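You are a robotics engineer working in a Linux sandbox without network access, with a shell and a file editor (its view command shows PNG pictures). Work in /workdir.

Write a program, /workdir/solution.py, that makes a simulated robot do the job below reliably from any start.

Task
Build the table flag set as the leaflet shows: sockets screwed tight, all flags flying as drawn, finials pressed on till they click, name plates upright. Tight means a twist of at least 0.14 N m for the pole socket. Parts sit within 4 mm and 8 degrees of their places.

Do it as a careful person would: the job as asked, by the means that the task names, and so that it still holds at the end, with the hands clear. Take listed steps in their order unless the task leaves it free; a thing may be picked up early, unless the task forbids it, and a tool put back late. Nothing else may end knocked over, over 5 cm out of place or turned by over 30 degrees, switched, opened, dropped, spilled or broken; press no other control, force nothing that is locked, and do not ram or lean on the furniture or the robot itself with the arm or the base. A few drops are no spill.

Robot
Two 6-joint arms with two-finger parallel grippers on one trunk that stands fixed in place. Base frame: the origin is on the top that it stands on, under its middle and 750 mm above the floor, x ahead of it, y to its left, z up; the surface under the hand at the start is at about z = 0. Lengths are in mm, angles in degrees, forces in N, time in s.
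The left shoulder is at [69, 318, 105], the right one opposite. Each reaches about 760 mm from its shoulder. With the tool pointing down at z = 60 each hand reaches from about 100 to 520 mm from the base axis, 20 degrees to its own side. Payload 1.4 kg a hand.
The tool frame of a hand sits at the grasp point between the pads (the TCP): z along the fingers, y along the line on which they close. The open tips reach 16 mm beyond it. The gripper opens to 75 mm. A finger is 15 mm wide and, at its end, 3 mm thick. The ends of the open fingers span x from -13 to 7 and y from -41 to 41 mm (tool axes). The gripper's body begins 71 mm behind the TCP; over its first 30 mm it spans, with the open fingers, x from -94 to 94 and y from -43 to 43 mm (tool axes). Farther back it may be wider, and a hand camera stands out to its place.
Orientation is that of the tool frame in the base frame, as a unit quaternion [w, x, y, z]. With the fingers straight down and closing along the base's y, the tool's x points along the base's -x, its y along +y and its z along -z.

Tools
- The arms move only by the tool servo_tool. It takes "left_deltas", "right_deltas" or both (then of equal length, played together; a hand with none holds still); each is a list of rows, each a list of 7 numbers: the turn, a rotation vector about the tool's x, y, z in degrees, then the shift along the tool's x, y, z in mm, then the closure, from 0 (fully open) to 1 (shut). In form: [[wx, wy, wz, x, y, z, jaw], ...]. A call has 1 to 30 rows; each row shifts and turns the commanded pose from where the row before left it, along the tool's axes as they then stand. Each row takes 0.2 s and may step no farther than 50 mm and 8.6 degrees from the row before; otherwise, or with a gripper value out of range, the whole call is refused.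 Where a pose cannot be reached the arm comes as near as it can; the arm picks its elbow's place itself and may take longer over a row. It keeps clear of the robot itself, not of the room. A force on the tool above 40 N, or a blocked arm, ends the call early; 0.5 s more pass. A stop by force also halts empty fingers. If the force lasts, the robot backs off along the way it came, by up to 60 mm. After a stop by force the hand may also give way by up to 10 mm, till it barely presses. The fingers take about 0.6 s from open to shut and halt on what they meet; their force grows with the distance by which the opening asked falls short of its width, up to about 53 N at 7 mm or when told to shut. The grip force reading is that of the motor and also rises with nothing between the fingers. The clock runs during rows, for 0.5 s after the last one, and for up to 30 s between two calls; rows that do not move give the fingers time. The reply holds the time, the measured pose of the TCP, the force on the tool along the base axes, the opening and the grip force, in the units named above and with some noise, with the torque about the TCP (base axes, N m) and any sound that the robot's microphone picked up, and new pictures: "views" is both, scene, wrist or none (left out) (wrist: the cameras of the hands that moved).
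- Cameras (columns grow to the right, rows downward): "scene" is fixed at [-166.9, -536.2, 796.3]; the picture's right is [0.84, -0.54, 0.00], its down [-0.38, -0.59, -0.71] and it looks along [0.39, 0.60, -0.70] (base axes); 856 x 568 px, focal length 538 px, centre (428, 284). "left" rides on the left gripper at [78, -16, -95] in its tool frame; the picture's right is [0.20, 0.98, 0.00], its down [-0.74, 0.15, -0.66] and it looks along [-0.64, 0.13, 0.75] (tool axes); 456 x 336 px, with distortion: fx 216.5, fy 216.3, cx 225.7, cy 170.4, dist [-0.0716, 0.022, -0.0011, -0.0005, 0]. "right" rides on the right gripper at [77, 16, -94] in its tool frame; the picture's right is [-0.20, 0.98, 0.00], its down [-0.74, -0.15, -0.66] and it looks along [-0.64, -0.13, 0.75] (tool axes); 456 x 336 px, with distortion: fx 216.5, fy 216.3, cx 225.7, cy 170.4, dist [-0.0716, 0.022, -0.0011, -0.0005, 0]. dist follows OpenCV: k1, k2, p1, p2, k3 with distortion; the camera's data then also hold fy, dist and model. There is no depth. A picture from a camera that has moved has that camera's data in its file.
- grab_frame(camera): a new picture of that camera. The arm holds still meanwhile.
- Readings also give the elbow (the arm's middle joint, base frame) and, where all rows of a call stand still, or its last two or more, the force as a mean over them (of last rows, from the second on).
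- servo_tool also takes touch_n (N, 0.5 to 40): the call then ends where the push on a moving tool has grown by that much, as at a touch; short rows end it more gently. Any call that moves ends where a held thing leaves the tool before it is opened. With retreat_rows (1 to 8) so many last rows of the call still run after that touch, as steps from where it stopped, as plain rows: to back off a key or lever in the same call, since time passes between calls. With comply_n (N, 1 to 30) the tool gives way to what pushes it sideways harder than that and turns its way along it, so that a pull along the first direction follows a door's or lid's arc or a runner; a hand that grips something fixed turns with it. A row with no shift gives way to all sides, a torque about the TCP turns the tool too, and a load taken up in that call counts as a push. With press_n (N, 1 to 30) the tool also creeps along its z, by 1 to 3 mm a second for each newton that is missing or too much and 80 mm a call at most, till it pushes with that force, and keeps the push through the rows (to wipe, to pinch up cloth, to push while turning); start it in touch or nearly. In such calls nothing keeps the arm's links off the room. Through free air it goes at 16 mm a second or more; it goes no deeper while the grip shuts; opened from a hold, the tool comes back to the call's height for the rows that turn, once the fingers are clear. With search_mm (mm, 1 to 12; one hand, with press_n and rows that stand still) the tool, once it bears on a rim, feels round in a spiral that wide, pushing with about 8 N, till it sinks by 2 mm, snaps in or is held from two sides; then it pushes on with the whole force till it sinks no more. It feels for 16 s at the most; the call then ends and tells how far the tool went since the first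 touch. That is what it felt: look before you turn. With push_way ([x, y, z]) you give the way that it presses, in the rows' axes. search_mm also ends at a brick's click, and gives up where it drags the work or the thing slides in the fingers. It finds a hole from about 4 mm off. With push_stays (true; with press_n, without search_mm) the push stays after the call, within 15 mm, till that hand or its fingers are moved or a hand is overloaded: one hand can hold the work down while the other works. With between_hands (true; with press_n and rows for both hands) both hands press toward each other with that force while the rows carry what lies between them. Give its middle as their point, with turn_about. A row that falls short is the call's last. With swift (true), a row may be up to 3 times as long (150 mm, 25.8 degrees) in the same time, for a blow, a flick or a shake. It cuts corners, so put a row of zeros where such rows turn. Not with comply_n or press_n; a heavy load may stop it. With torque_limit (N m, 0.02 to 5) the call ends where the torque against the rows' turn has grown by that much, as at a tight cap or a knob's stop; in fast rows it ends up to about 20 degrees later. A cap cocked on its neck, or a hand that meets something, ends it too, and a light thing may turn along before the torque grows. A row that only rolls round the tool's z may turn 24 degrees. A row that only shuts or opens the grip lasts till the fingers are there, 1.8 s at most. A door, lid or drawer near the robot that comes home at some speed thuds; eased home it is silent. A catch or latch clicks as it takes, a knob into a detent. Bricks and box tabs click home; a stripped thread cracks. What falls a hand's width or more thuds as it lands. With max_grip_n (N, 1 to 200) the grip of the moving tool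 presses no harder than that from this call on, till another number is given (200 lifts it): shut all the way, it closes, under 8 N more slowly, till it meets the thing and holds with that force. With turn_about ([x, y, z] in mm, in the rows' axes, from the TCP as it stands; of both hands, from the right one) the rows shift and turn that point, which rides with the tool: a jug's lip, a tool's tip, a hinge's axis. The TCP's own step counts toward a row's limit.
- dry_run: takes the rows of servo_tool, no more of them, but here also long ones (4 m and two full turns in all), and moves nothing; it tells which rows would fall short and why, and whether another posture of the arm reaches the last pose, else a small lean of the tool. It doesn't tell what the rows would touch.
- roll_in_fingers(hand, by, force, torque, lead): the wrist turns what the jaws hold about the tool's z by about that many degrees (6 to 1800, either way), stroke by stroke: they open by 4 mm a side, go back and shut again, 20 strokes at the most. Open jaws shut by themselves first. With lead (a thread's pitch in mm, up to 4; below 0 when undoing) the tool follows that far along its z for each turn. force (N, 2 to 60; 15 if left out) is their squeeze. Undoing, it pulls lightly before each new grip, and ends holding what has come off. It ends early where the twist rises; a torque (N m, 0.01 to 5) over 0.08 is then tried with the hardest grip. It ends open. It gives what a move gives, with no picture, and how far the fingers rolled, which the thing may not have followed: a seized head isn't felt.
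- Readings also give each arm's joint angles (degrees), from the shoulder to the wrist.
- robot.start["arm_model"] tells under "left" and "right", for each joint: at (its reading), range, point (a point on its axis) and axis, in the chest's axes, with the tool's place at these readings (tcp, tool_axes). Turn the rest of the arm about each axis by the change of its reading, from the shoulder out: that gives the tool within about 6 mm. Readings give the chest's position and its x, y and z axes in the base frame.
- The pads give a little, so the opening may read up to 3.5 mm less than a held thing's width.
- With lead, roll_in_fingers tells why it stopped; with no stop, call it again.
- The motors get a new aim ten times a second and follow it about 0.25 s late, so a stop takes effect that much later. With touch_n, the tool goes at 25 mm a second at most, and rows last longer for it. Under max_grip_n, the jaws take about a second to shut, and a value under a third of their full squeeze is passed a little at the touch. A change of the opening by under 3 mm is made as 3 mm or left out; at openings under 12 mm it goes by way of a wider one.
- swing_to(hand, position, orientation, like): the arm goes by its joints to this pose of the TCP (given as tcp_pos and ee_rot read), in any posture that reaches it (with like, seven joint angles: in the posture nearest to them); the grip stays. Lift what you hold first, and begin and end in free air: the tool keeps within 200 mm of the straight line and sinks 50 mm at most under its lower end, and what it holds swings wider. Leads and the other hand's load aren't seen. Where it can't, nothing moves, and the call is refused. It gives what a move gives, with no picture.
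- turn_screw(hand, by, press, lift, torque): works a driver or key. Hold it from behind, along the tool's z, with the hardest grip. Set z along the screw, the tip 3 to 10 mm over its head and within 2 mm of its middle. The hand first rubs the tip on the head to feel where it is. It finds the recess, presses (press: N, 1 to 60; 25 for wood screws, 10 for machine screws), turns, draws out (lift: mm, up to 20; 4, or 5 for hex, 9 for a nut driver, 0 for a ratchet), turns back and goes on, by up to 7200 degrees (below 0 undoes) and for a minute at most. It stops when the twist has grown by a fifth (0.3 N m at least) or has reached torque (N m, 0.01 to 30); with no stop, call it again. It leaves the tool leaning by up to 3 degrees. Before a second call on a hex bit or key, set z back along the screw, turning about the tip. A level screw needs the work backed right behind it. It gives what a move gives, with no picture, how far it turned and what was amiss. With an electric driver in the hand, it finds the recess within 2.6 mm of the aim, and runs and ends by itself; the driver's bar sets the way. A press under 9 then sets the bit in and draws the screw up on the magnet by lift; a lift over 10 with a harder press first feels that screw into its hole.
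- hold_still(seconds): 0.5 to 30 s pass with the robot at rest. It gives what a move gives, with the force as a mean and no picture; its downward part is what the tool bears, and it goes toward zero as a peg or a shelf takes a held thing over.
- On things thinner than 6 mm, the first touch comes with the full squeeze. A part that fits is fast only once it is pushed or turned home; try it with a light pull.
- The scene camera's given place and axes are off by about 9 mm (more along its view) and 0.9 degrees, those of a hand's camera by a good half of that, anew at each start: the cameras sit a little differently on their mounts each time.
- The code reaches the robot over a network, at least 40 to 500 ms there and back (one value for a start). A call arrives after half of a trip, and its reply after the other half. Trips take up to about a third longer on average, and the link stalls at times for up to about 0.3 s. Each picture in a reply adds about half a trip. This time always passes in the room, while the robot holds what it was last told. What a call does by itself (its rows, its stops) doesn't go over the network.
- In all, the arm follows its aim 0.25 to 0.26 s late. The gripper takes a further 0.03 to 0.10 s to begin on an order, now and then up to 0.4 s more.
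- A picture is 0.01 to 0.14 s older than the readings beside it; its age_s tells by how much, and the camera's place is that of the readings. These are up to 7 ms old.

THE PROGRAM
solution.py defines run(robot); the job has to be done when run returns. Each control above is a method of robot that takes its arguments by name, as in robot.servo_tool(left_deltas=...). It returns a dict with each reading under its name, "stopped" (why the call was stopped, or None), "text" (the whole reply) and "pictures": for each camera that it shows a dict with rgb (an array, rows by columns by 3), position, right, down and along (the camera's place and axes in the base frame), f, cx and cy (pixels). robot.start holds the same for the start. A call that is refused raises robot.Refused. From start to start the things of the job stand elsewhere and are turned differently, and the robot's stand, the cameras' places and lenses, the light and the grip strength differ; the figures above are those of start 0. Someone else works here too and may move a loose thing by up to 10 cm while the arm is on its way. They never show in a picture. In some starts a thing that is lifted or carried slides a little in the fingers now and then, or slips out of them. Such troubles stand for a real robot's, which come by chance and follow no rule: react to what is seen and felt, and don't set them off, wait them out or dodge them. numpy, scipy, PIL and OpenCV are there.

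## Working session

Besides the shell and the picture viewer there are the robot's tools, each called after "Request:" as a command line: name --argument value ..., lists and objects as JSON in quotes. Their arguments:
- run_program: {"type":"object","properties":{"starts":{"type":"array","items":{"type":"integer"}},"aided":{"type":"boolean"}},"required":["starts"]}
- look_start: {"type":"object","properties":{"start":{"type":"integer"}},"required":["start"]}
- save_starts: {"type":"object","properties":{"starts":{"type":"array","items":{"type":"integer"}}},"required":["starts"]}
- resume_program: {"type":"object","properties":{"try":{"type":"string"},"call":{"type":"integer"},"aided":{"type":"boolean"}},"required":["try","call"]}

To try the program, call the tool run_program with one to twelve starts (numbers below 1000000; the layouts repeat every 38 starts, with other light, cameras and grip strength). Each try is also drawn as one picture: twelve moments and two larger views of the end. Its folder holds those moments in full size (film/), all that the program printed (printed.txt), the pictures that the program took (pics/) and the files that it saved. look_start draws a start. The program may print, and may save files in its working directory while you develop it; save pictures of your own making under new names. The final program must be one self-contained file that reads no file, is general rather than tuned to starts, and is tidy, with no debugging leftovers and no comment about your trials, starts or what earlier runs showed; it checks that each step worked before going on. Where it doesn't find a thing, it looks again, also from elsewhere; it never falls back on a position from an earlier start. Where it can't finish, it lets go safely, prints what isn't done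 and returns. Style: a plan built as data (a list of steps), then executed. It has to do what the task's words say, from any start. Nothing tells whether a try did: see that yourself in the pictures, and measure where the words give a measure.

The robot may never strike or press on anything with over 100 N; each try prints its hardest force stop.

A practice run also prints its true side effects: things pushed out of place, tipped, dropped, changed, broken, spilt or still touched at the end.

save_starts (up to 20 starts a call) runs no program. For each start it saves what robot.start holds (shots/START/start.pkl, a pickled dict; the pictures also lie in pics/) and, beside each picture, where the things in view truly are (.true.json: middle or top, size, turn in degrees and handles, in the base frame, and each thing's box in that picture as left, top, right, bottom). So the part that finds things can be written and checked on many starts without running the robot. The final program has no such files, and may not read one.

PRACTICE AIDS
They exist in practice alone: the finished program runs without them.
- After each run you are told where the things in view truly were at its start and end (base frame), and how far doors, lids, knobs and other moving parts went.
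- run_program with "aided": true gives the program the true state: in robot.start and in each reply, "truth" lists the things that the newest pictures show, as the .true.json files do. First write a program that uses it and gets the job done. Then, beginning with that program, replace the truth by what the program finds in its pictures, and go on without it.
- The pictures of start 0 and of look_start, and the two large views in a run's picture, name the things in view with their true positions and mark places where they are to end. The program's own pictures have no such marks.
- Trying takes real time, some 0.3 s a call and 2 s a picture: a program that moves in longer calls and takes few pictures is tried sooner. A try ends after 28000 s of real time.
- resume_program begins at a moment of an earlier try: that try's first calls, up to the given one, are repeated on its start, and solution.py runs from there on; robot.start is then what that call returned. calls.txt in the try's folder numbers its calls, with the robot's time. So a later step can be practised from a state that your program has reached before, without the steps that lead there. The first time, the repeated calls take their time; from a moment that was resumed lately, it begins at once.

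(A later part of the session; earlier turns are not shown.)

Request:
run_program --starts '[105,106,107,108,109,110,111,113,114,115,132,136]'

```text
start 105: the program ran to its end; ended at 3544 s after 1380 calls; force stops 0; side effects: none; picture: runs/048_start105/film.png
truly, at the start (base frame, mm): flag set base middle [295.0, -56.0, 17.0], turned -148.0 degrees; flag pole middle [288.0, 319.0, 87.0], turned -84.0 degrees; chinese table flag middle [430.0, -391.0, 12.0], turned -86.0 degrees; flag pole middle [348.0, 318.0, 87.0], turned -96.0 degrees; office flag middle [300.0, -338.0, 12.0], turned -74.0 degrees; flag pole middle [408.0, 316.0, 87.0], turned -91.0 degrees; german table flag middle [348.0, -302.0, 37.0], turned -90.0 degrees; china name plate middle [348.0, -435.0, 25.0], turned 0.0 degrees; germany name plate middle [348.0, -400.0, 25.0], turned 0.0 degrees; pole socket middle [431.0, 124.0, 15.0], turned -119.0 degrees; finial middle [510.0, 306.0, 8.0], turned -18.0 degrees; pole socket middle [304.0, 263.0, 20.0], turned 14.0 degrees; finial middle [320.0, 189.0, 16.0], turned -137.0 degrees; pole socket middle [302.0, 382.0, 12.0], turned 17.0 degrees; finial middle [349.0, 158.0, 16.0], turned -108.0 degrees; pole board middle [346.0, 248.0, 18.0], turned -91.0 degrees
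truly, at the end (base frame, mm): flag set base middle [295.0, -56.0, 17.0], turned -148.0 degrees; flag pole middle [238.0, -112.0, 115.0], turned -134.0 degrees; chinese table flag middle [381.0, -25.0, 146.0], turned -147.0 degrees; flag pole middle [328.0, -58.0, 115.0], turned -148.0 degrees; office flag middle [291.0, -80.0, 146.0], turned -150.0 degrees; flag pole middle [417.0, -2.0, 115.0], turned 100.0 degrees; german table flag middle [202.0, -135.0, 146.0], turned -147.0 degrees; china name plate middle [360.0, 19.0, 39.0], turned -148.0 degrees; germany name plate middle [185.0, -89.0, 39.0], turned 31.0 degrees; pole socket middle [419.0, -1.0, 41.0], turned 70.0 degrees; pole socket middle [241.0, -111.0, 41.0], turned -29.0 degrees; finial middle [414.0, -4.0, 199.0], turned 152.0 degrees; pole socket middle [330.0, -56.0, 41.0], turned -45.0 degrees; finial middle [325.0, -60.0, 199.0], turned -159.0 degrees; flag board middle [348.0, -345.0, 21.0], turned -90.0 degrees; yellow t-shirt middle [484.0, 504.0, 50.0], its own corners (two of the hem, then the upper outer ends) [[526.0, 599.0, 6.0], [508.0, 570.0, 6.0], [445.0, 601.0, 34.0], [458.0, 599.0, 8.0]], the middle of its top edge [462.0, 445.0, 84.0], 12% lying open
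0 left; 1 troubles

start 106: the program ran to its end; ended at 2903 s after 1278 calls; force stops 0; side effects: none; picture: runs/048_start106/film.png
truly, at the start (base frame, mm): flag set base middle [290.0, 116.0, 17.0], turned 1.0 degrees; flag pole middle [288.0, 415.0, 87.0], turned -90.0 degrees; chinese table flag middle [337.0, -215.0, 37.0], turned 67.0 degrees; flag pole middle [348.0, 415.0, 87.0], turned -90.0 degrees; office flag middle [387.0, -216.0, 37.0], turned 79.0 degrees; flag pole middle [408.0, 415.0, 87.0], turned -90.0 degrees; german table flag middle [450.0, -276.0, 13.0], turned -85.0 degrees; china name plate middle [340.0, -333.0, 25.0], turned -4.0 degrees; germany name plate middle [342.0, -298.0, 25.0], turned -4.0 degrees; pole socket middle [273.0, 533.0, 12.0], turned -109.0 degrees; finial middle [229.0, 279.0, 8.0], turned -141.0 degrees; pole socket middle [490.0, 347.0, 12.0], turned 7.0 degrees; finial middle [336.0, 385.0, 16.0], turned 126.0 degrees; pole socket middle [446.0, 291.0, 22.0], turned 94.0 degrees; finial middle [355.0, 246.0, 16.0], turned 13.0 degrees; pole board middle [348.0, 345.0, 18.0], turned -90.0 degrees
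truly, at the end (base frame, mm): flag set base middle [289.0, 116.0, 17.0], turned 1.0 degrees; flag pole middle [367.0, 134.0, 115.0], turned 105.0 degrees; chinese table flag middle [199.0, 134.0, 146.0], turned 2.0 degrees; flag pole middle [157.0, 132.0, 115.0], turned 70.0 degrees; office flag middle [305.0, 136.0, 146.0], turned 3.0 degrees; flag pole middle [262.0, 134.0, 115.0], turned 79.0 degrees; german table flag middle [409.0, 133.0, 146.0], turned -2.0 degrees; china name plate middle [194.0, 85.0, 39.0], turned 0.0 degrees; germany name plate middle [400.0, 87.0, 39.0], turned 1.0 degrees; pole socket middle [364.0, 135.0, 41.0], turned 159.0 degrees; finial middle [265.0, 134.0, 199.0], turned -136.0 degrees; pole socket middle [154.0, 132.0, 41.0], turned -111.0 degrees; finial middle [370.0, 133.0, 199.0], turned 86.0 degrees; pole socket middle [259.0, 134.0, 41.0], turned 143.0 degrees; finial middle [160.0, 133.0, 199.0], turned 131.0 degrees; pole board middle [345.0, 346.0, 18.0], turned -89.0 degrees
0 left; 2 troubles

start 107: the program ran to its end; ended at 2831 s after 1223 calls; force stops 0; side effects: none; picture: runs/048_start107/film.png
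truly, at the start (base frame, mm): flag set base middle [318.0, 0.0, 17.0], turned -90.0 degrees; flag pole middle [292.0, 371.0, 87.0], turned -90.0 degrees; chinese table flag middle [433.0, -375.0, 10.0], turned 76.0 degrees; flag pole middle [352.0, 371.0, 87.0], turned -90.0 degrees; office flag middle [246.0, -259.0, 9.0], turned -41.0 degrees; flag pole middle [412.0, 371.0, 87.0], turned -90.0 degrees; german table flag middle [343.0, -253.0, 37.0], turned -92.0 degrees; china name plate middle [340.0, -386.0, 25.0], turned -2.0 degrees; germany name plate middle [341.0, -351.0, 25.0], turned -2.0 degrees; pole socket middle [311.0, 301.0, 20.0], turned -6.0 degrees; finial middle [448.0, 345.0, 16.0], turned -32.0 degrees; pole socket middle [324.0, 224.0, 20.0], turned -32.0 degrees; finial middle [405.0, 272.0, 16.0], turned 65.0 degrees; pole socket middle [190.0, 386.0, 12.0], turned -24.0 degrees; finial middle [473.0, 417.0, 8.0], turned -85.0 degrees; flag board middle [342.0, -296.0, 21.0], turned -92.0 degrees
truly, at the end (base frame, mm): flag set base middle [317.0, 0.0, 17.0], turned -90.0 degrees; flag pole middle [334.0, 133.0, 115.0], turned -116.0 degrees; chinese table flag middle [334.0, 90.0, 146.0], turned -89.0 degrees; flag pole middle [335.0, -78.0, 115.0], turned -138.0 degrees; office flag middle [334.0, -15.0, 146.0], turned -92.0 degrees; flag pole middle [336.0, 28.0, 115.0], turned -156.0 degrees; german table flag middle [336.0, -120.0, 146.0], turned -90.0 degrees; china name plate middle [286.0, 95.0, 39.0], turned 90.0 degrees; germany name plate middle [288.0, -110.0, 39.0], turned 90.0 degrees; pole socket middle [336.0, -75.0, 41.0], turned -179.0 degrees; finial middle [336.0, 24.0, 199.0], turned -164.0 degrees; pole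 socket middle [335.0, 30.0, 41.0], turned -124.0 degrees; finial middle [332.0, 129.0, 199.0], turned -149.0 degrees; pole socket middle [335.0, 135.0, 41.0], turned 78.0 degrees; finial middle [335.0, -81.0, 199.0], turned 89.0 degrees; pole board middle [343.0, 302.0, 18.0], turned -87.0 degrees
0 left; 0 troubles

start 108: the program ran to its end; ended at 2469 s after 1106 calls; force stops 0; side effects: none; picture: runs/048_start108/film.png
truly, at the start (base frame, mm): flag set base middle [278.0, 0.0, 17.0], turned -18.0 degrees; flag pole middle [288.0, 365.0, 87.0], turned -90.0 degrees; chinese table flag middle [461.0, -308.0, 13.0], turned -122.0 degrees; flag pole middle [348.0, 365.0, 87.0], turned -90.0 degrees; office flag middle [197.0, -173.0, 4.0], turned 4.0 degrees; flag pole middle [408.0, 365.0, 87.0], turned -90.0 degrees; german table flag middle [349.0, -254.0, 37.0], turned -90.0 degrees; china name plate middle [349.0, -387.0, 25.0], turned 0.0 degrees; germany name plate middle [349.0, -352.0, 25.0], turned 0.0 degrees; pole socket middle [504.0, 367.0, 12.0], turned -172.0 degrees; finial middle [314.0, 271.0, 16.0], turned 179.0 degrees; pole socket middle [426.0, 221.0, 20.0], turned -1.0 degrees; finial middle [201.0, 401.0, 8.0], turned 38.0 degrees; pole socket middle [266.0, 230.0, 20.0], turned 142.0 degrees; finial middle [472.0, 286.0, 8.0], turned 132.0 degrees; flag board middle [349.0, -297.0, 21.0], turned -90.0 degrees
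truly, at the end (base frame, mm): flag set base middle [278.0, -1.0, 17.0], turned -18.0 degrees; flag pole middle [158.0, 57.0, 115.0], turned 84.0 degrees; chinese table flag middle [199.0, 47.0, 146.0], turned -14.0 degrees; flag pole middle [357.0, -8.0, 115.0], turned 98.0 degrees; office flag middle [297.0, 11.0, 146.0], turned -19.0 degrees; flag pole middle [257.0, 25.0, 115.0], turned 66.0 degrees; german table flag middle [398.0, -19.0, 146.0], turned -15.0 degrees; china name plate middle [178.0, 0.0, 39.0], turned -18.0 degrees; germany name plate middle [374.0, -63.0, 39.0], turned -18.0 degrees; pole socket middle [255.0, 26.0, 41.0], turned -41.0 degrees; finial middle [161.0, 56.0, 199.0], turned 162.0 degrees; pole socket middle [355.0, -7.0, 41.0], turned 4.0 degrees; finial middle [360.0, -9.0, 199.0], turned -4.0 degrees; pole socket middle [155.0, 58.0, 41.0], turned 81.0 degrees; finial middle [260.0, 24.0, 199.0], turned -154.0 degrees; flag board middle [349.0, -297.0, 21.0], turned -90.0 degrees
0 left; 0 troubles

start 109: the program ran to its end; ended at 2666 s after 1246 calls; force stops 0; side effects: none; picture: runs/048_start109/film.png
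truly, at the start (base frame, mm): flag set base middle [282.0, 36.0, 17.0], turned 15.0 degrees; flag pole middle [288.0, 415.0, 87.0], turned -90.0 degrees; chinese table flag middle [431.0, -302.0, 12.0], turned -97.0 degrees; flag pole middle [348.0, 415.0, 87.0], turned -90.0 degrees; office flag middle [303.0, -202.0, 12.0], turned -142.0 degrees; flag pole middle [408.0, 415.0, 87.0], turned -90.0 degrees; german table flag middle [451.0, -129.0, 9.0], turned 88.0 degrees; china name plate middle [348.0, -335.0, 25.0], turned 0.0 degrees; germany name plate middle [348.0, -300.0, 25.0], turned 0.0 degrees; pole socket middle [367.0, 319.0, 20.0], turned 37.0 degrees; finial middle [429.0, 298.0, 16.0], turned 111.0 degrees; pole socket middle [397.0, 369.0, 22.0], turned 115.0 degrees; finial middle [253.0, 313.0, 16.0], turned 176.0 degrees; pole socket middle [283.0, 484.0, 12.0], turned 110.0 degrees; finial middle [462.0, 416.0, 8.0], turned -3.0 degrees; flag board middle [348.0, -245.0, 21.0], turned -90.0 degrees
truly, at the end (base frame, mm): flag set base middle [282.0, 36.0, 17.0], turned 15.0 degrees; flag pole middle [251.0, 45.0, 115.0], turned -149.0 degrees; chinese table flag middle [191.0, 27.0, 146.0], turned 12.0 degrees; flag pole middle [149.0, 19.0, 115.0], turned 68.0 degrees; office flag middle [292.0, 57.0, 146.0], turned 16.0 degrees; flag pole middle [352.0, 74.0, 115.0], turned 88.0 degrees; german table flag middle [394.0, 83.0, 146.0], turned 13.0 degrees; china name plate middle [197.0, -18.0, 39.0], turned 15.0 degrees; germany name plate middle [396.0, 36.0, 39.0], turned 15.0 degrees; pole socket middle [248.0, 45.0, 41.0], turned -127.0 degrees; finial middle [355.0, 75.0, 199.0], turned 105.0 degrees; pole socket middle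 [147.0, 18.0, 41.0], turned 83.0 degrees; finial middle [152.0, 19.0, 199.0], turned 46.0 degrees; pole socket middle [350.0, 73.0, 41.0], turned 25.0 degrees; finial middle [255.0, 45.0, 199.0], turned -180.0 degrees; pole board middle [346.0, 346.0, 18.0], turned -89.0 degrees
0 left; 2 troubles

start 110: the program ran to its end; ended at 2688 s after 1259 calls; force stops 0; side effects: none; picture: runs/048_start110/film.png
truly, at the start (base frame, mm): flag set base middle [316.0, 24.0, 17.0], turned 12.0 degrees; flag pole middle [288.0, 415.0, 87.0], turned -90.0 degrees; chinese table flag middle [415.0, -273.0, 37.0], turned -4.0 degrees; flag pole middle [348.0, 415.0, 87.0], turned -90.0 degrees; office flag middle [412.0, -106.0, 34.0], turned 55.0 degrees; flag pole middle [408.0, 415.0, 87.0], turned -90.0 degrees; german table flag middle [328.0, -205.0, 37.0], turned -88.0 degrees; china name plate middle [333.0, -338.0, 25.0], turned 2.0 degrees; germany name plate middle [331.0, -303.0, 25.0], turned 2.0 degrees; pole socket middle [491.0, 463.0, 13.0], turned -113.0 degrees; finial middle [385.0, 223.0, 8.0], turned -137.0 degrees; pole socket middle [209.0, 357.0, 12.0], turned 152.0 degrees; finial middle [313.0, 380.0, 16.0], turned 7.0 degrees; pole socket middle [332.0, 314.0, 22.0], turned 59.0 degrees; finial middle [355.0, 257.0, 16.0], turned -27.0 degrees; flag board middle [329.0, -248.0, 21.0], turned -88.0 degrees
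truly, at the end (base frame, mm): flag set base middle [316.0, 24.0, 17.0], turned 12.0 degrees; flag pole middle [285.0, 36.0, 115.0], turned 66.0 degrees; chinese table flag middle [224.0, 25.0, 146.0], turned 12.0 degrees; flag pole middle [182.0, 16.0, 115.0], turned 76.0 degrees; office flag middle [327.0, 46.0, 146.0], turned 13.0 degrees; flag pole middle [388.0, 57.0, 115.0], turned 77.0 degrees; german table flag middle [430.0, 66.0, 146.0], turned 12.0 degrees; china name plate middle [229.0, -24.0, 39.0], turned 11.0 degrees; germany name plate middle [429.0, 17.0, 39.0], turned 12.0 degrees; pole socket middle [283.0, 36.0, 41.0], turned -11.0 degrees; finial middle [288.0, 36.0, 199.0], turned 56.0 degrees; pole socket middle [180.0, 15.0, 41.0], turned 69.0 degrees; finial middle [392.0, 58.0, 199.0], turned 115.0 degrees; pole socket middle [386.0, 57.0, 41.0], turned -26.0 degrees; finial middle [186.0, 18.0, 199.0], turned 72.0 degrees; pole board middle [348.0, 345.0, 18.0], turned -90.0 degrees
0 left; 3 troubles

start 111: the program ran to its end; ended at 2679 s after 1219 calls; force stops 0; side effects: none; picture: runs/048_start111/film.png
truly, at the start (base frame, mm): flag set base middle [274.0, 27.0, 17.0], turned 28.0 degrees; flag pole middle [288.0, 365.0, 87.0], turned -90.0 degrees; chinese table flag middle [441.0, -197.0, 9.0], turned -74.0 degrees; flag pole middle [348.0, 365.0, 87.0], turned -90.0 degrees; office flag middle [271.0, -271.0, 12.0], turned 87.0 degrees; flag pole middle [408.0, 365.0, 87.0], turned -90.0 degrees; german table flag middle [358.0, -252.0, 37.0], turned -138.0 degrees; china name plate middle [340.0, -378.0, 25.0], turned -2.0 degrees; germany name plate middle [342.0, -343.0, 25.0], turned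 -2.0 degrees; pole socket middle [264.0, 298.0, 20.0], turned 74.0 degrees; finial middle [440.0, 291.0, 16.0], turned 150.0 degrees; pole socket middle [362.0, 266.0, 20.0], turned 137.0 degrees; finial middle [256.0, 358.0, 16.0], turned 171.0 degrees; pole socket middle [383.0, 210.0, 20.0], turned 90.0 degrees; finial middle [236.0, 393.0, 8.0], turned 81.0 degrees; flag board middle [343.0, -288.0, 21.0], turned -92.0 degrees
truly, at the end (base frame, mm): flag set base middle [274.0, 28.0, 17.0], turned 28.0 degrees; flag pole middle [240.0, 32.0, 115.0], turned 80.0 degrees; chinese table flag middle [186.0, 1.0, 146.0], turned 28.0 degrees; flag pole middle [149.0, -19.0, 115.0], turned 39.0 degrees; office flag middle [277.0, 53.0, 146.0], turned 29.0 degrees; flag pole middle [333.0, 81.0, 115.0], turned 78.0 degrees; german table flag middle [371.0, 101.0, 146.0], turned 28.0 degrees; china name plate middle [204.0, -44.0, 39.0], turned 28.0 degrees; germany name plate middle [385.0, 54.0, 39.0], turned 28.0 degrees; pole socket middle [239.0, 29.0, 41.0], turned -175.0 degrees; finial middle [152.0, -17.0, 199.0], turned 73.0 degrees; pole socket middle [331.0, 80.0, 41.0], turned -149.0 degrees; finial middle [243.0, 34.0, 199.0], turned 158.0 degrees; pole socket middle [147.0, -21.0, 41.0], turned -128.0 degrees; finial middle [336.0, 83.0, 199.0], turned 118.0 degrees; pole board middle [348.0, 295.0, 18.0], turned -90.0 degrees
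0 left; 1 troubles

start 113: the program ran to its end; ended at 2813 s after 1283 calls; force stops 0; side effects: none; picture: runs/048_start113/film.png
truly, at the start (base frame, mm): flag set base middle [318.0, 0.0, 17.0], turned -90.0 degrees; flag pole middle [288.0, 365.0, 87.0], turned -90.0 degrees; chinese table flag middle [452.0, -119.0, 4.0], turned -110.0 degrees; flag pole middle [348.0, 365.0, 87.0], turned -90.0 degrees; office flag middle [288.0, -252.0, 37.0], turned -90.0 degrees; flag pole middle [408.0, 365.0, 87.0], turned -90.0 degrees; german table flag middle [348.0, -252.0, 37.0], turned -90.0 degrees; china name plate middle [348.0, -385.0, 25.0], turned 0.0 degrees; germany name plate middle [348.0, -350.0, 25.0], turned 0.0 degrees; pole socket middle [245.0, 407.0, 16.0], turned 95.0 degrees; finial middle [456.0, 170.0, 8.0], turned -19.0 degrees; pole socket middle [265.0, 240.0, 22.0], turned 23.0 degrees; finial middle [393.0, 170.0, 8.0], turned -99.0 degrees; pole socket middle [275.0, 304.0, 22.0], turned 49.0 degrees; finial middle [417.0, 265.0, 16.0], turned 21.0 degrees; pole board middle [348.0, 295.0, 18.0], turned -90.0 degrees
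truly, at the end (base frame, mm): flag set base middle [317.0, 0.0, 17.0], turned -90.0 degrees; flag pole middle [335.0, 133.0, 115.0], turned -12.0 degrees; chinese table flag middle [336.0, 90.0, 146.0], turned -88.0 degrees; flag pole middle [336.0, -77.0, 115.0], turned -155.0 degrees; office flag middle [336.0, -15.0, 146.0], turned -88.0 degrees; flag pole middle [335.0, 27.0, 115.0], turned -144.0 degrees; german table flag middle [334.0, -120.0, 146.0], turned -93.0 degrees; china name plate middle [287.0, 95.0, 39.0], turned 90.0 degrees; germany name plate middle [288.0, -110.0, 39.0], turned 90.0 degrees; pole socket middle [336.0, -75.0, 41.0], turned -6.0 degrees; finial middle [335.0, 24.0, 199.0], turned -180.0 degrees; pole socket middle [334.0, 135.0, 41.0], turned 158.0 degrees; finial middle [335.0, 129.0, 199.0], turned -154.0 degrees; pole socket middle [335.0, 30.0, 41.0], turned 167.0 degrees; pole board middle [351.0, 307.0, 18.0], turned -91.0 degrees; flag board middle [348.0, -295.0, 21.0], turned -90.0 degrees
0 left; 3 troubles

start 114: the program ran to its end; ended at 2789 s after 1227 calls; force stops 0; side effects: none; picture: runs/048_start114/film.png
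truly, at the start (base frame, mm): flag set base middle [219.0, 100.0, 17.0], turned -174.0 degrees; flag pole middle [238.0, 465.0, 87.0], turned -90.0 degrees; chinese table flag middle [247.0, -346.0, 4.0], turned -171.0 degrees; flag pole middle [298.0, 465.0, 87.0], turned -90.0 degrees; office flag middle [239.0, -163.0, 12.0], turned -144.0 degrees; flag pole middle [358.0, 465.0, 87.0], turned -90.0 degrees; german table flag middle [376.0, -219.0, 12.0], turned 120.0 degrees; china name plate middle [298.0, -285.0, 25.0], turned 0.0 degrees; germany name plate middle [298.0, -250.0, 25.0], turned 0.0 degrees; pole socket middle [187.0, 399.0, 17.0], turned -153.0 degrees; finial middle [383.0, 323.0, 16.0], turned 55.0 degrees; pole socket middle [174.0, 508.0, 12.0], turned -162.0 degrees; finial middle [202.0, 450.0, 16.0], turned -22.0 degrees; pole socket middle [191.0, 294.0, 16.0], turned 174.0 degrees; finial middle [256.0, 432.0, 16.0], turned -6.0 degrees; yellow lead middle [453.0, -285.0, 7.0]
truly, at the end (base frame, mm): flag set base middle [218.0, 101.0, 17.0], turned -174.0 degrees; flag pole middle [247.0, 85.0, 115.0], turned 87.0 degrees; chinese table flag middle [309.0, 92.0, 146.0], turned -176.0 degrees; flag pole middle [352.0, 95.0, 115.0], turned 80.0 degrees; office flag middle [204.0, 82.0, 146.0], turned -175.0 degrees; china name plate middle [309.0, 139.0, 39.0], turned 5.0 degrees; germany name plate middle [106.0, 119.0, 39.0], turned -174.0 degrees; pole socket middle [145.0, 75.0, 41.0], turned -107.0 degrees; pole socket middle [354.0, 96.0, 41.0], turned 147.0 degrees; finial middle [348.0, 94.0, 199.0], turned -131.0 degrees; pole socket middle [250.0, 86.0, 41.0], turned 74.0 degrees; finial middle [243.0, 85.0, 199.0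], turned 67.0 degrees; pole board middle [295.0, 396.0, 18.0], turned -89.0 degrees; yellow plug middle [453.0, -495.0, 11.0], turned 178.0 degrees; yellow t-shirt middle [434.0, 654.0, 50.0], its own corners (two of the hem, then the upper outer ends) [[476.0, 749.0, 6.0], [458.0, 720.0, 6.0], [395.0, 751.0, 34.0], [408.0, 749.0, 8.0]], the middle of its top edge [412.0, 596.0, 84.0], 12% lying open; flag board middle [298.0, -195.0, 21.0], turned -90.0 degrees
0 left; 0 troubles

start 115: the program ran to its end; ended at 2654 s after 1144 calls; force stops 0; side effects: none; picture: runs/048_start115/film.png
truly, at the start (base frame, mm): flag set base middle [275.0, 12.0, 17.0], turned -11.0 degrees; flag pole middle [288.0, 365.0, 87.0], turned -90.0 degrees; chinese table flag middle [410.0, -263.0, 12.0], turned -45.0 degrees; flag pole middle [348.0, 365.0, 87.0], turned -90.0 degrees; office flag middle [252.0, -185.0, 9.0], turned -121.0 degrees; flag pole middle [408.0, 365.0, 87.0], turned -90.0 degrees; german table flag middle [348.0, -252.0, 37.0], turned -90.0 degrees; china name plate middle [348.0, -385.0, 25.0], turned 0.0 degrees; germany name plate middle [348.0, -350.0, 25.0], turned 0.0 degrees; pole socket middle [362.0, 282.0, 20.0], turned 97.0 degrees; finial middle [307.0, 431.0, 8.0], turned -62.0 degrees; pole socket middle [457.0, 192.0, 16.0], turned -7.0 degrees; finial middle [385.0, 207.0, 16.0], turned -125.0 degrees; pole socket middle [447.0, 260.0, 22.0], turned 57.0 degrees; finial middle [232.0, 227.0, 8.0], turned 34.0 degrees; pole board middle [348.0, 295.0, 18.0], turned -90.0 degrees
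truly, at the end (base frame, mm): flag set base middle [275.0, 12.0, 17.0], turned -11.0 degrees; flag pole middle [148.0, 54.0, 115.0], turned 92.0 degrees; chinese table flag middle [189.0, 44.0, 146.0], turned -13.0 degrees; flag pole middle [354.0, 14.0, 115.0], turned 87.0 degrees; office flag middle [293.0, 26.0, 146.0], turned -9.0 degrees; flag pole middle [251.0, 33.0, 115.0], turned 74.0 degrees; german table flag middle [396.0, 7.0, 146.0], turned -11.0 degrees; china name plate middle [348.0, -385.0, 25.0], turned 0.0 degrees; germany name plate middle [348.0, -350.0, 25.0], turned 0.0 degrees; pole socket middle [249.0, 35.0, 41.0], turned 88.0 degrees; finial middle [151.0, 52.0, 199.0], turned -46.0 degrees; pole socket middle [145.0, 55.0, 41.0], turned 41.0 degrees; finial middle [357.0, 14.0, 199.0], turned -99.0 degrees; pole socket middle [352.0, 15.0, 41.0], turned 29.0 degrees; finial middle [22.0, -170.0, 14.0], turned -116.0 degrees; flag board middle [348.0, -295.0, 21.0], turned -90.0 degrees
4 left; 7 troubles

start 132: the program ran to its end; ended at 4009 s after 1653 calls; force stops 0; side effects: none; picture: runs/048_start132/film.png
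truly, at the start (base frame, mm): flag set base middle [318.0, 9.0, 17.0], turned -168.0 degrees; flag pole middle [288.0, 365.0, 87.0], turned -90.0 degrees; chinese table flag middle [472.0, -322.0, 13.0], turned -127.0 degrees; flag pole middle [348.0, 365.0, 87.0], turned -90.0 degrees; office flag middle [308.0, -306.0, 16.0], turned -179.0 degrees; flag pole middle [408.0, 365.0, 87.0], turned -90.0 degrees; german table flag middle [348.0, -252.0, 37.0], turned -89.0 degrees; china name plate middle [348.0, -385.0, 25.0], turned 0.0 degrees; germany name plate middle [348.0, -350.0, 25.0], turned 0.0 degrees; pole socket middle [218.0, 254.0, 12.0], turned 126.0 degrees; finial middle [304.0, 331.0, 16.0], turned 129.0 degrees; pole socket middle [437.0, 140.0, 14.0], turned 64.0 degrees; finial middle [350.0, 195.0, 16.0], turned 178.0 degrees; pole socket middle [351.0, 251.0, 22.0], turned -177.0 degrees; finial middle [269.0, 194.0, 16.0], turned 56.0 degrees; pole board middle [348.0, 295.0, 18.0], turned -90.0 degrees
truly, at the end (base frame, mm): flag set base middle [318.0, 9.0, 17.0], turned -168.0 degrees; flag pole middle [348.0, -3.0, 115.0], turned -51.0 degrees; chinese table flag middle [409.0, 11.0, 146.0], turned -169.0 degrees; flag pole middle [246.0, -25.0, 115.0], turned 85.0 degrees; office flag middle [307.0, -13.0, 146.0], turned -167.0 degrees; flag pole middle [451.0, 19.0, 115.0], turned -131.0 degrees; german table flag middle [203.0, -31.0, 146.0], turned -171.0 degrees; china name plate middle [404.0, 58.0, 39.0], turned 12.0 degrees; germany name plate middle [204.0, 15.0, 39.0], turned -168.0 degrees; pole socket middle [248.0, -25.0, 41.0], turned -91.0 degrees; finial middle [345.0, -3.0, 199.0], turned 73.0 degrees; pole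 socket middle [351.0, -3.0, 41.0], turned -40.0 degrees; finial middle [447.0, 19.0, 199.0], turned 88.0 degrees; pole socket middle [454.0, 19.0, 41.0], turned -84.0 degrees; flag board middle [348.0, -295.0, 21.0], turned -90.0 degrees; pole board middle [347.0, 294.0, 18.0], turned -89.0 degrees
0 left; 4 troubles

start 136: the program ran to its end; ended at 4246 s after 1635 calls; force stops 0; side effects: none; picture: runs/048_start136/film.png
truly, at the start (base frame, mm): flag set base middle [275.0, 2.0, 17.0], turned -136.0 degrees; flag pole middle [288.0, 365.0, 87.0], turned -90.0 degrees; chinese table flag middle [437.0, -245.0, 16.0], turned -107.0 degrees; flag pole middle [348.0, 365.0, 87.0], turned -90.0 degrees; office flag middle [288.0, -252.0, 37.0], turned -90.0 degrees; flag pole middle [408.0, 365.0, 87.0], turned -90.0 degrees; german table flag middle [387.0, -253.0, 14.0], turned 141.0 degrees; china name plate middle [348.0, -385.0, 25.0], turned 0.0 degrees; germany name plate middle [348.0, -350.0, 25.0], turned 0.0 degrees; pole socket middle [236.0, 302.0, 16.0], turned -163.0 degrees; finial middle [254.0, 348.0, 16.0], turned -108.0 degrees; pole socket middle [254.0, 423.0, 12.0], turned 47.0 degrees; finial middle [379.0, 237.0, 16.0], turned -16.0 degrees; pole socket middle [459.0, 181.0, 14.0], turned -82.0 degrees; finial middle [218.0, 201.0, 8.0], turned -155.0 degrees; pole board middle [348.0, 295.0, 18.0], turned -90.0 degrees
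truly, at the end (base frame, mm): flag set base middle [274.0, 2.0, 17.0], turned -135.0 degrees; flag pole middle [232.0, -66.0, 115.0], turned -58.0 degrees; chinese table flag middle [352.0, 51.0, 146.0], turned -134.0 degrees; flag pole middle [381.0, 82.0, 115.0], turned 89.0 degrees; office flag middle [274.0, -20.0, 146.0], turned -138.0 degrees; flag pole middle [306.0, 9.0, 115.0], turned -151.0 degrees; german table flag middle [203.0, -98.0, 146.0], turned -131.0 degrees; china name plate middle [321.0, 90.0, 39.0], turned 45.0 degrees; pole socket middle [234.0, -64.0, 41.0], turned -54.0 degrees; pole socket middle [308.0, 10.0, 41.0], turned 39.0 degrees; finial middle [303.0, 7.0, 199.0], turned -167.0 degrees; pole socket middle [383.0, 84.0, 41.0], turned -78.0 degrees; finial middle [380.0, 79.0, 199.0], turned 29.0 degrees; flag board middle [348.0, -295.0, 21.0], turned -90.0 degrees; pole board middle [348.0, 295.0, 18.0], turned -90.0 degrees; yellow t-shirt middle [484.0, 554.0, 50.0], its own corners (two of the hem, then the upper outer ends) [[526.0, 649.0, 6.0], [508.0, 620.0, 6.0], [445.0, 651.0, 34.0], [458.0, 649.0, 8.0]], the middle of its top edge [462.0, 496.0, 84.0], 12% lying open
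0 left; 4 troubles
```

```bash
cd /workdir && python sm.py 048
```

```text
048_start105  [0 loorou0] [63@176 finpar0] [87@314 pulapaanyflathaarestutog0] [87@314 scrChisoctig0] [194@677 scroffsoctig0] [315@1074 scrGersoctig0] [455@1550 staChipolsoc0] [502@1688 staoffpolsoc0] [552@1828 staGerpolsoc0] [595@1941 flyGerfla0] [629@2048 flyofffla0] [747@2414 flyChifla0] [807@2606 preChifin0] [842@2718 preofffin0] [909@2930 preGerfin0] [969@3107 staChiplaslo0] !980 the China plate has moved (0.06 0.37)
  [980@3145 staGerplaslo0] [1021@3266 staChiplaslo1] [1094@3484 chethaallflastiflyasdra0] [1094@3484 end] | ['the flag set is built', 'end clock 3543.4 cpu 224 calls 1112']
048_start106  [0 loorou0] [63@145 finpar0] [63@145 pulapaanyflathaarestutog0] [63@145 scrChisoctig0] [168@506 scroffsoctig0] !200 the socket has moved (0.05 0.22)
  [200@601 scrGersoctig0] !246 the fingers missed the socket and shut to 27 mm
  [247@740 scroffsoctig1] ? [389@1168 scrGersoctig1] [486@1475 staChipolsoc0] [531@1581 staoffpolsoc0] [574@1686 staGerpolsoc0] [617@1787 flyGerfla0] [691@1990 flyofffla0] [740@2127 flyChifla0] [833@2371 preChifin0] [869@2461 preofffin0] [903@2551 preGerfin0] [934@2628 staChiplaslo0] [974@2721 staGerplaslo0] [1025@2850 chethaallflastiflyasdra0] [1025@2850 end] | ['the flag set is built', 'end clock 2903.1 cpu 197 calls 1044']
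048_start107  [0 loorou0] [63@147 finpar0] [72@216 pulapaanyflathaarestutog0] [72@216 scrChisoctig0] [187@581 scroffsoctig0] [294@913 scrGersoctig0] [407@1244 staChipolsoc0] [450@1345 staoffpolsoc0] [499@1468 staGerpolsoc0] [557@1617 flyGerfla0] [595@1717 flyofffla0] [666@1933 flyChifla0] [715@2071 preChifin0] ? [760@2188 preofffin0] ? slid slid [825@2367 preGerfin0] [892@2557 staChiplaslo0] [930@2652 staGerplaslo0] [974@2769 chethaallflastiflyasdra0] [974@2769 end] | ['the flag set is built', 'end clock 2830.9 cpu 184 calls 991']
048_start108  [0 loorou0] [63@141 finpar0] [92@285 pulapaanyflathaarestutog0] [92@285 scrChisoctig0] [179@555 scroffsoctig0] [294@892 scrGersoctig0] [419@1267 staChipolsoc0] [460@1365 staoffpolsoc0] [500@1461 staGerpolsoc0] [542@1560 flyGerfla0] [578@1656 flyofffla0] [635@1800 flyChifla0] slid [698@1970 preChifin0] [730@2048 preofffin0] [769@2151 preGerfin0] [804@2235 staChiplaslo0] [844@2330 staGerplaslo0] [884@2418 chethaallflastiflyasdra0] [884@2418 end] | ['the flag set is built', 'end clock 2469.2 cpu 193 calls 902']
048_start109  [0 loorou0] [63@140 finpar0] [67@181 pulapaanyflathaarestutog0] [67@181 scrChisoctig0] [165@463 scroffsoctig0] [281@790 scrGersoctig0] ? [405@1130 staChipolsoc0] [447@1228 staoffpolsoc0] [493@1343 staGerpolsoc0] [535@1439 flyGerfla0] [599@1614 flyofffla0] [651@1755 flyChifla0] !664 the fingers missed the Chinese flag and shut to 18 mm
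  [665@1791 flyChifla1] !709 the right arm was stopped: the pose is out of its reach
  [710@1912 flyChifla2] [733@1980 preChifin0] [771@2072 preofffin0] ? [847@2252 preGerfin0] slid slid slid [911@2421 staChiplaslo0] [949@2507 staGerplaslo0] [992@2610 chethaallflastiflyasdra0] [992@2610 end] | ['the flag set is built', 'end clock 2665.4 cpu 167 calls 1011']
048_start110  [0 loorou0] [63@140 finpar0] [67@182 pulapaanyflathaarestutog0] [67@182 scrChisoctig0] [189@542 scroffsoctig0] !203 the fingers missed the socket and shut to 27 mm
  [204@577 scrGersoctig0] !220 the left arm was stopped: stopped in row 5 (left hand): the held thing !222 the socket is not between the fingers
  [222@629 scroffsoctig1] [333@943 scrGersoctig1] [511@1386 staChipolsoc0] [550@1478 staoffpolsoc0] [595@1586 staGerpolsoc0] [641@1697 flyGerfla0] [692@1829 flyofffla0] !700 the office flag has moved (0.06 0.41)
  [700@1854 flyChifla0] [733@1938 flyofffla1] [809@2145 preChifin0] [844@2234 preofffin0] slid slid slid [886@2356 preGerfin0] [923@2439 staChiplaslo0] [965@2535 staGerplaslo0] [1009@2635 chethaallflastiflyasdra0] [1009@2635 end] | ['the flag set is built', 'end clock 2687.7 cpu 171 calls 1028']
048_start111  [0 loorou0] [63@141 finpar0] [70@197 pulapaanyflathaarestutog0] [70@197 scrChisoctig0] [177@511 scroffsoctig0] [291@849 scrGersoctig0] [403@1170 staChipolsoc0] [449@1274 staoffpolsoc0] [523@1449 staGerpolsoc0] [566@1564 flyGerfla0] [623@1720 flyofffla0] !636 the fingers missed the office flag and shut to 18 mm
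  [637@1756 flyChifla0] [713@1960 flyofffla1] [798@2204 preChifin0] [830@2285 preofffin0] [861@2364 preGerfin0] [894@2446 staChiplaslo0] [930@2528 staGerplaslo0] [972@2627 chethaallflastiflyasdra0] [972@2627 end] | ['the flag set is built', 'end clock 2679.4 cpu 182 calls 990']
048_start113  [0 loorou0] [63@137 finpar0] [63@137 pulapaanyflathaarestutog0] [63@137 scrChisoctig0] [158@453 scroffsoctig0] [254@750 scrGersoctig0] !263 the socket has moved (0.03 0.10)
  [263@779 scrGersoctig1] slid [388@1164 staChipolsoc0] [432@1269 staoffpolsoc0] [477@1378 staGerpolsoc0] [523@1484 flyGerfla0] [556@1566 flyofffla0] [594@1667 flyChifla0] [673@1882 preChifin0] ? [745@2059 preofffin0] ? !771 the fingers missed the finial and shut to 19 mm
  [772@2128 preGerfin0] [808@2216 preofffin1] !824 the fingers missed the finial and shut to 20 mm
  [825@2255 preofffin2] ? [933@2534 staChiplaslo0] [975@2631 staGerplaslo0] [1023@2753 chethaallflastiflyasdra0] [1023@2753 end] | ['the flag set is built', 'end clock 2813.3 cpu 175 calls 1041']
048_start114  [0 loorou0] [63@148 finpar0] [67@191 pulapaanyflathaarestutog0] [67@191 scrChisoctig0] [173@521 scroffsoctig0] [271@815 scrGersoctig0] ? [436@1291 staChipolsoc0] [487@1412 staoffpolsoc0] [533@1523 staGerpolsoc0] [575@1627 flyGerfla0] [625@1774 flyofffla0] [693@1971 flyChifla0] [747@2125 preChifin0] [780@2211 preofffin0] [816@2310 preGerfin0] [850@2394 staChiplaslo0] slid slid [907@2547 staGerplaslo0] [947@2648 chethaallflastiflyasdra0] [947@2648 end] | ['the flag set is built', 'end clock 2789.4 cpu 142 calls 994']
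048_start115  [0 loorou0] [63@147 finpar0] [67@188 pulapaanyflathaarestutog0] [67@188 scrChisoctig0] [163@487 scroffsoctig0] [269@800 scrGersoctig0] [392@1159 staChipolsoc0] [438@1270 staoffpolsoc0] [481@1375 staGerpolsoc0] [522@1473 flyGerfla0] [558@1573 flyofffla0] [607@1709 flyChifla0] [663@1879 preChifin0] slid !700 the left arm can't reach that far
  [702@1990 preofffin0] slid !709 the left arm can't reach that far
  [711@2022 preGerfin0] [760@2149 preChifin1] [804@2273 preofffin1] !840 the left arm can't bear down in that posture !843 the left arm was stopped: stopped in row 4 (left hand): the held thing HEARD
  [843@2368 preofffin2] !848 the finial is not between the fingers
  [848@2381 preofffin3] ? !912 no way is found to move the finial
  [912@2585 preofffin4] !918 no way is found to move the finial
  [918@2607 preofffin5] !924 no way is found to move the finial
  [918@2607 end] | ['end clock 2653.6 cpu 193 calls 926']
048_start132  [0 loorou0] [63@158 finpar0] [63@158 pulapaanyflathaarestutog0] slid [190@760 scrChisoctig0] !233 the left arm was stopped: stopped in row 5 (left hand): the held thing !234 the socket is not between the fingers
  [234@881 scroffsoctig0] ? !258 the hand doesn't get square to the socket
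  [259@962 scrGersoctig0] [406@1410 scrChisoctig1] [538@1791 scroffsoctig1] !581 the right arm was stopped: stopped in row 13 (right hand): the held th !582 the socket is not between the fingers
  [582@1914 scroffsoctig2] ? [730@2363 staChipolsoc0] [776@2479 staoffpolsoc0] [819@2591 staGerpolsoc0] [864@2708 flyGerfla0] [920@2883 flyofffla0] !927 the office flag has moved (0.14 0.24)
  [927@2911 flyChifla0] slid [1002@3124 flyofffla1] slid [1113@3467 preChifin0] [1148@3564 preofffin0] [1182@3655 preGerfin0] [1215@3742 staChiplaslo0] [1256@3850 staGerplaslo0] [1296@3960 chethaallflastiflyasdra0] [1296@3960 end] | ['the flag set is built', 'end clock 4009.3 cpu 245 calls 1312']
048_start136  [0 loorou0] [63@166 finpar0] [67@208 pulapaanyflathaarestutog0] !167 the left arm can't bear down in that posture !169 the German flag is not between the fingers slid [170@798 pulapaanyflathaarestutog1] ? [213@948 scrChisoctig0] [310@1286 scroffsoctig0] !348 the right arm was stopped: stopped in row 6 (right hand): the held thi !349 the socket is not between the fingers
  [349@1410 scrGersoctig0] [486@1853 scroffsoctig1] [607@2226 staChipolsoc0] [651@2347 staoffpolsoc0] [690@2459 staGerpolsoc0] [732@2576 flyGerfla0] [786@2741 flyofffla0] !794 the office flag has moved (0.05 0.27)
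  [795@2771 flyChifla0] [847@2933 flyofffla1] [941@3234 preChifin0] [976@3337 preofffin0] [1033@3500 preGerfin0] !1108 the finial doesn't find its seat
  [1110@3709 preGerfin1] [1152@3828 staChiplaslo0] [1193@3943 staGerplaslo0] [1234@4061 chethaallflastiflyasdra0] [1234@4061 end] | ['the flag set is built', 'end clock 4245.8 cpu 277 calls 1291']
```

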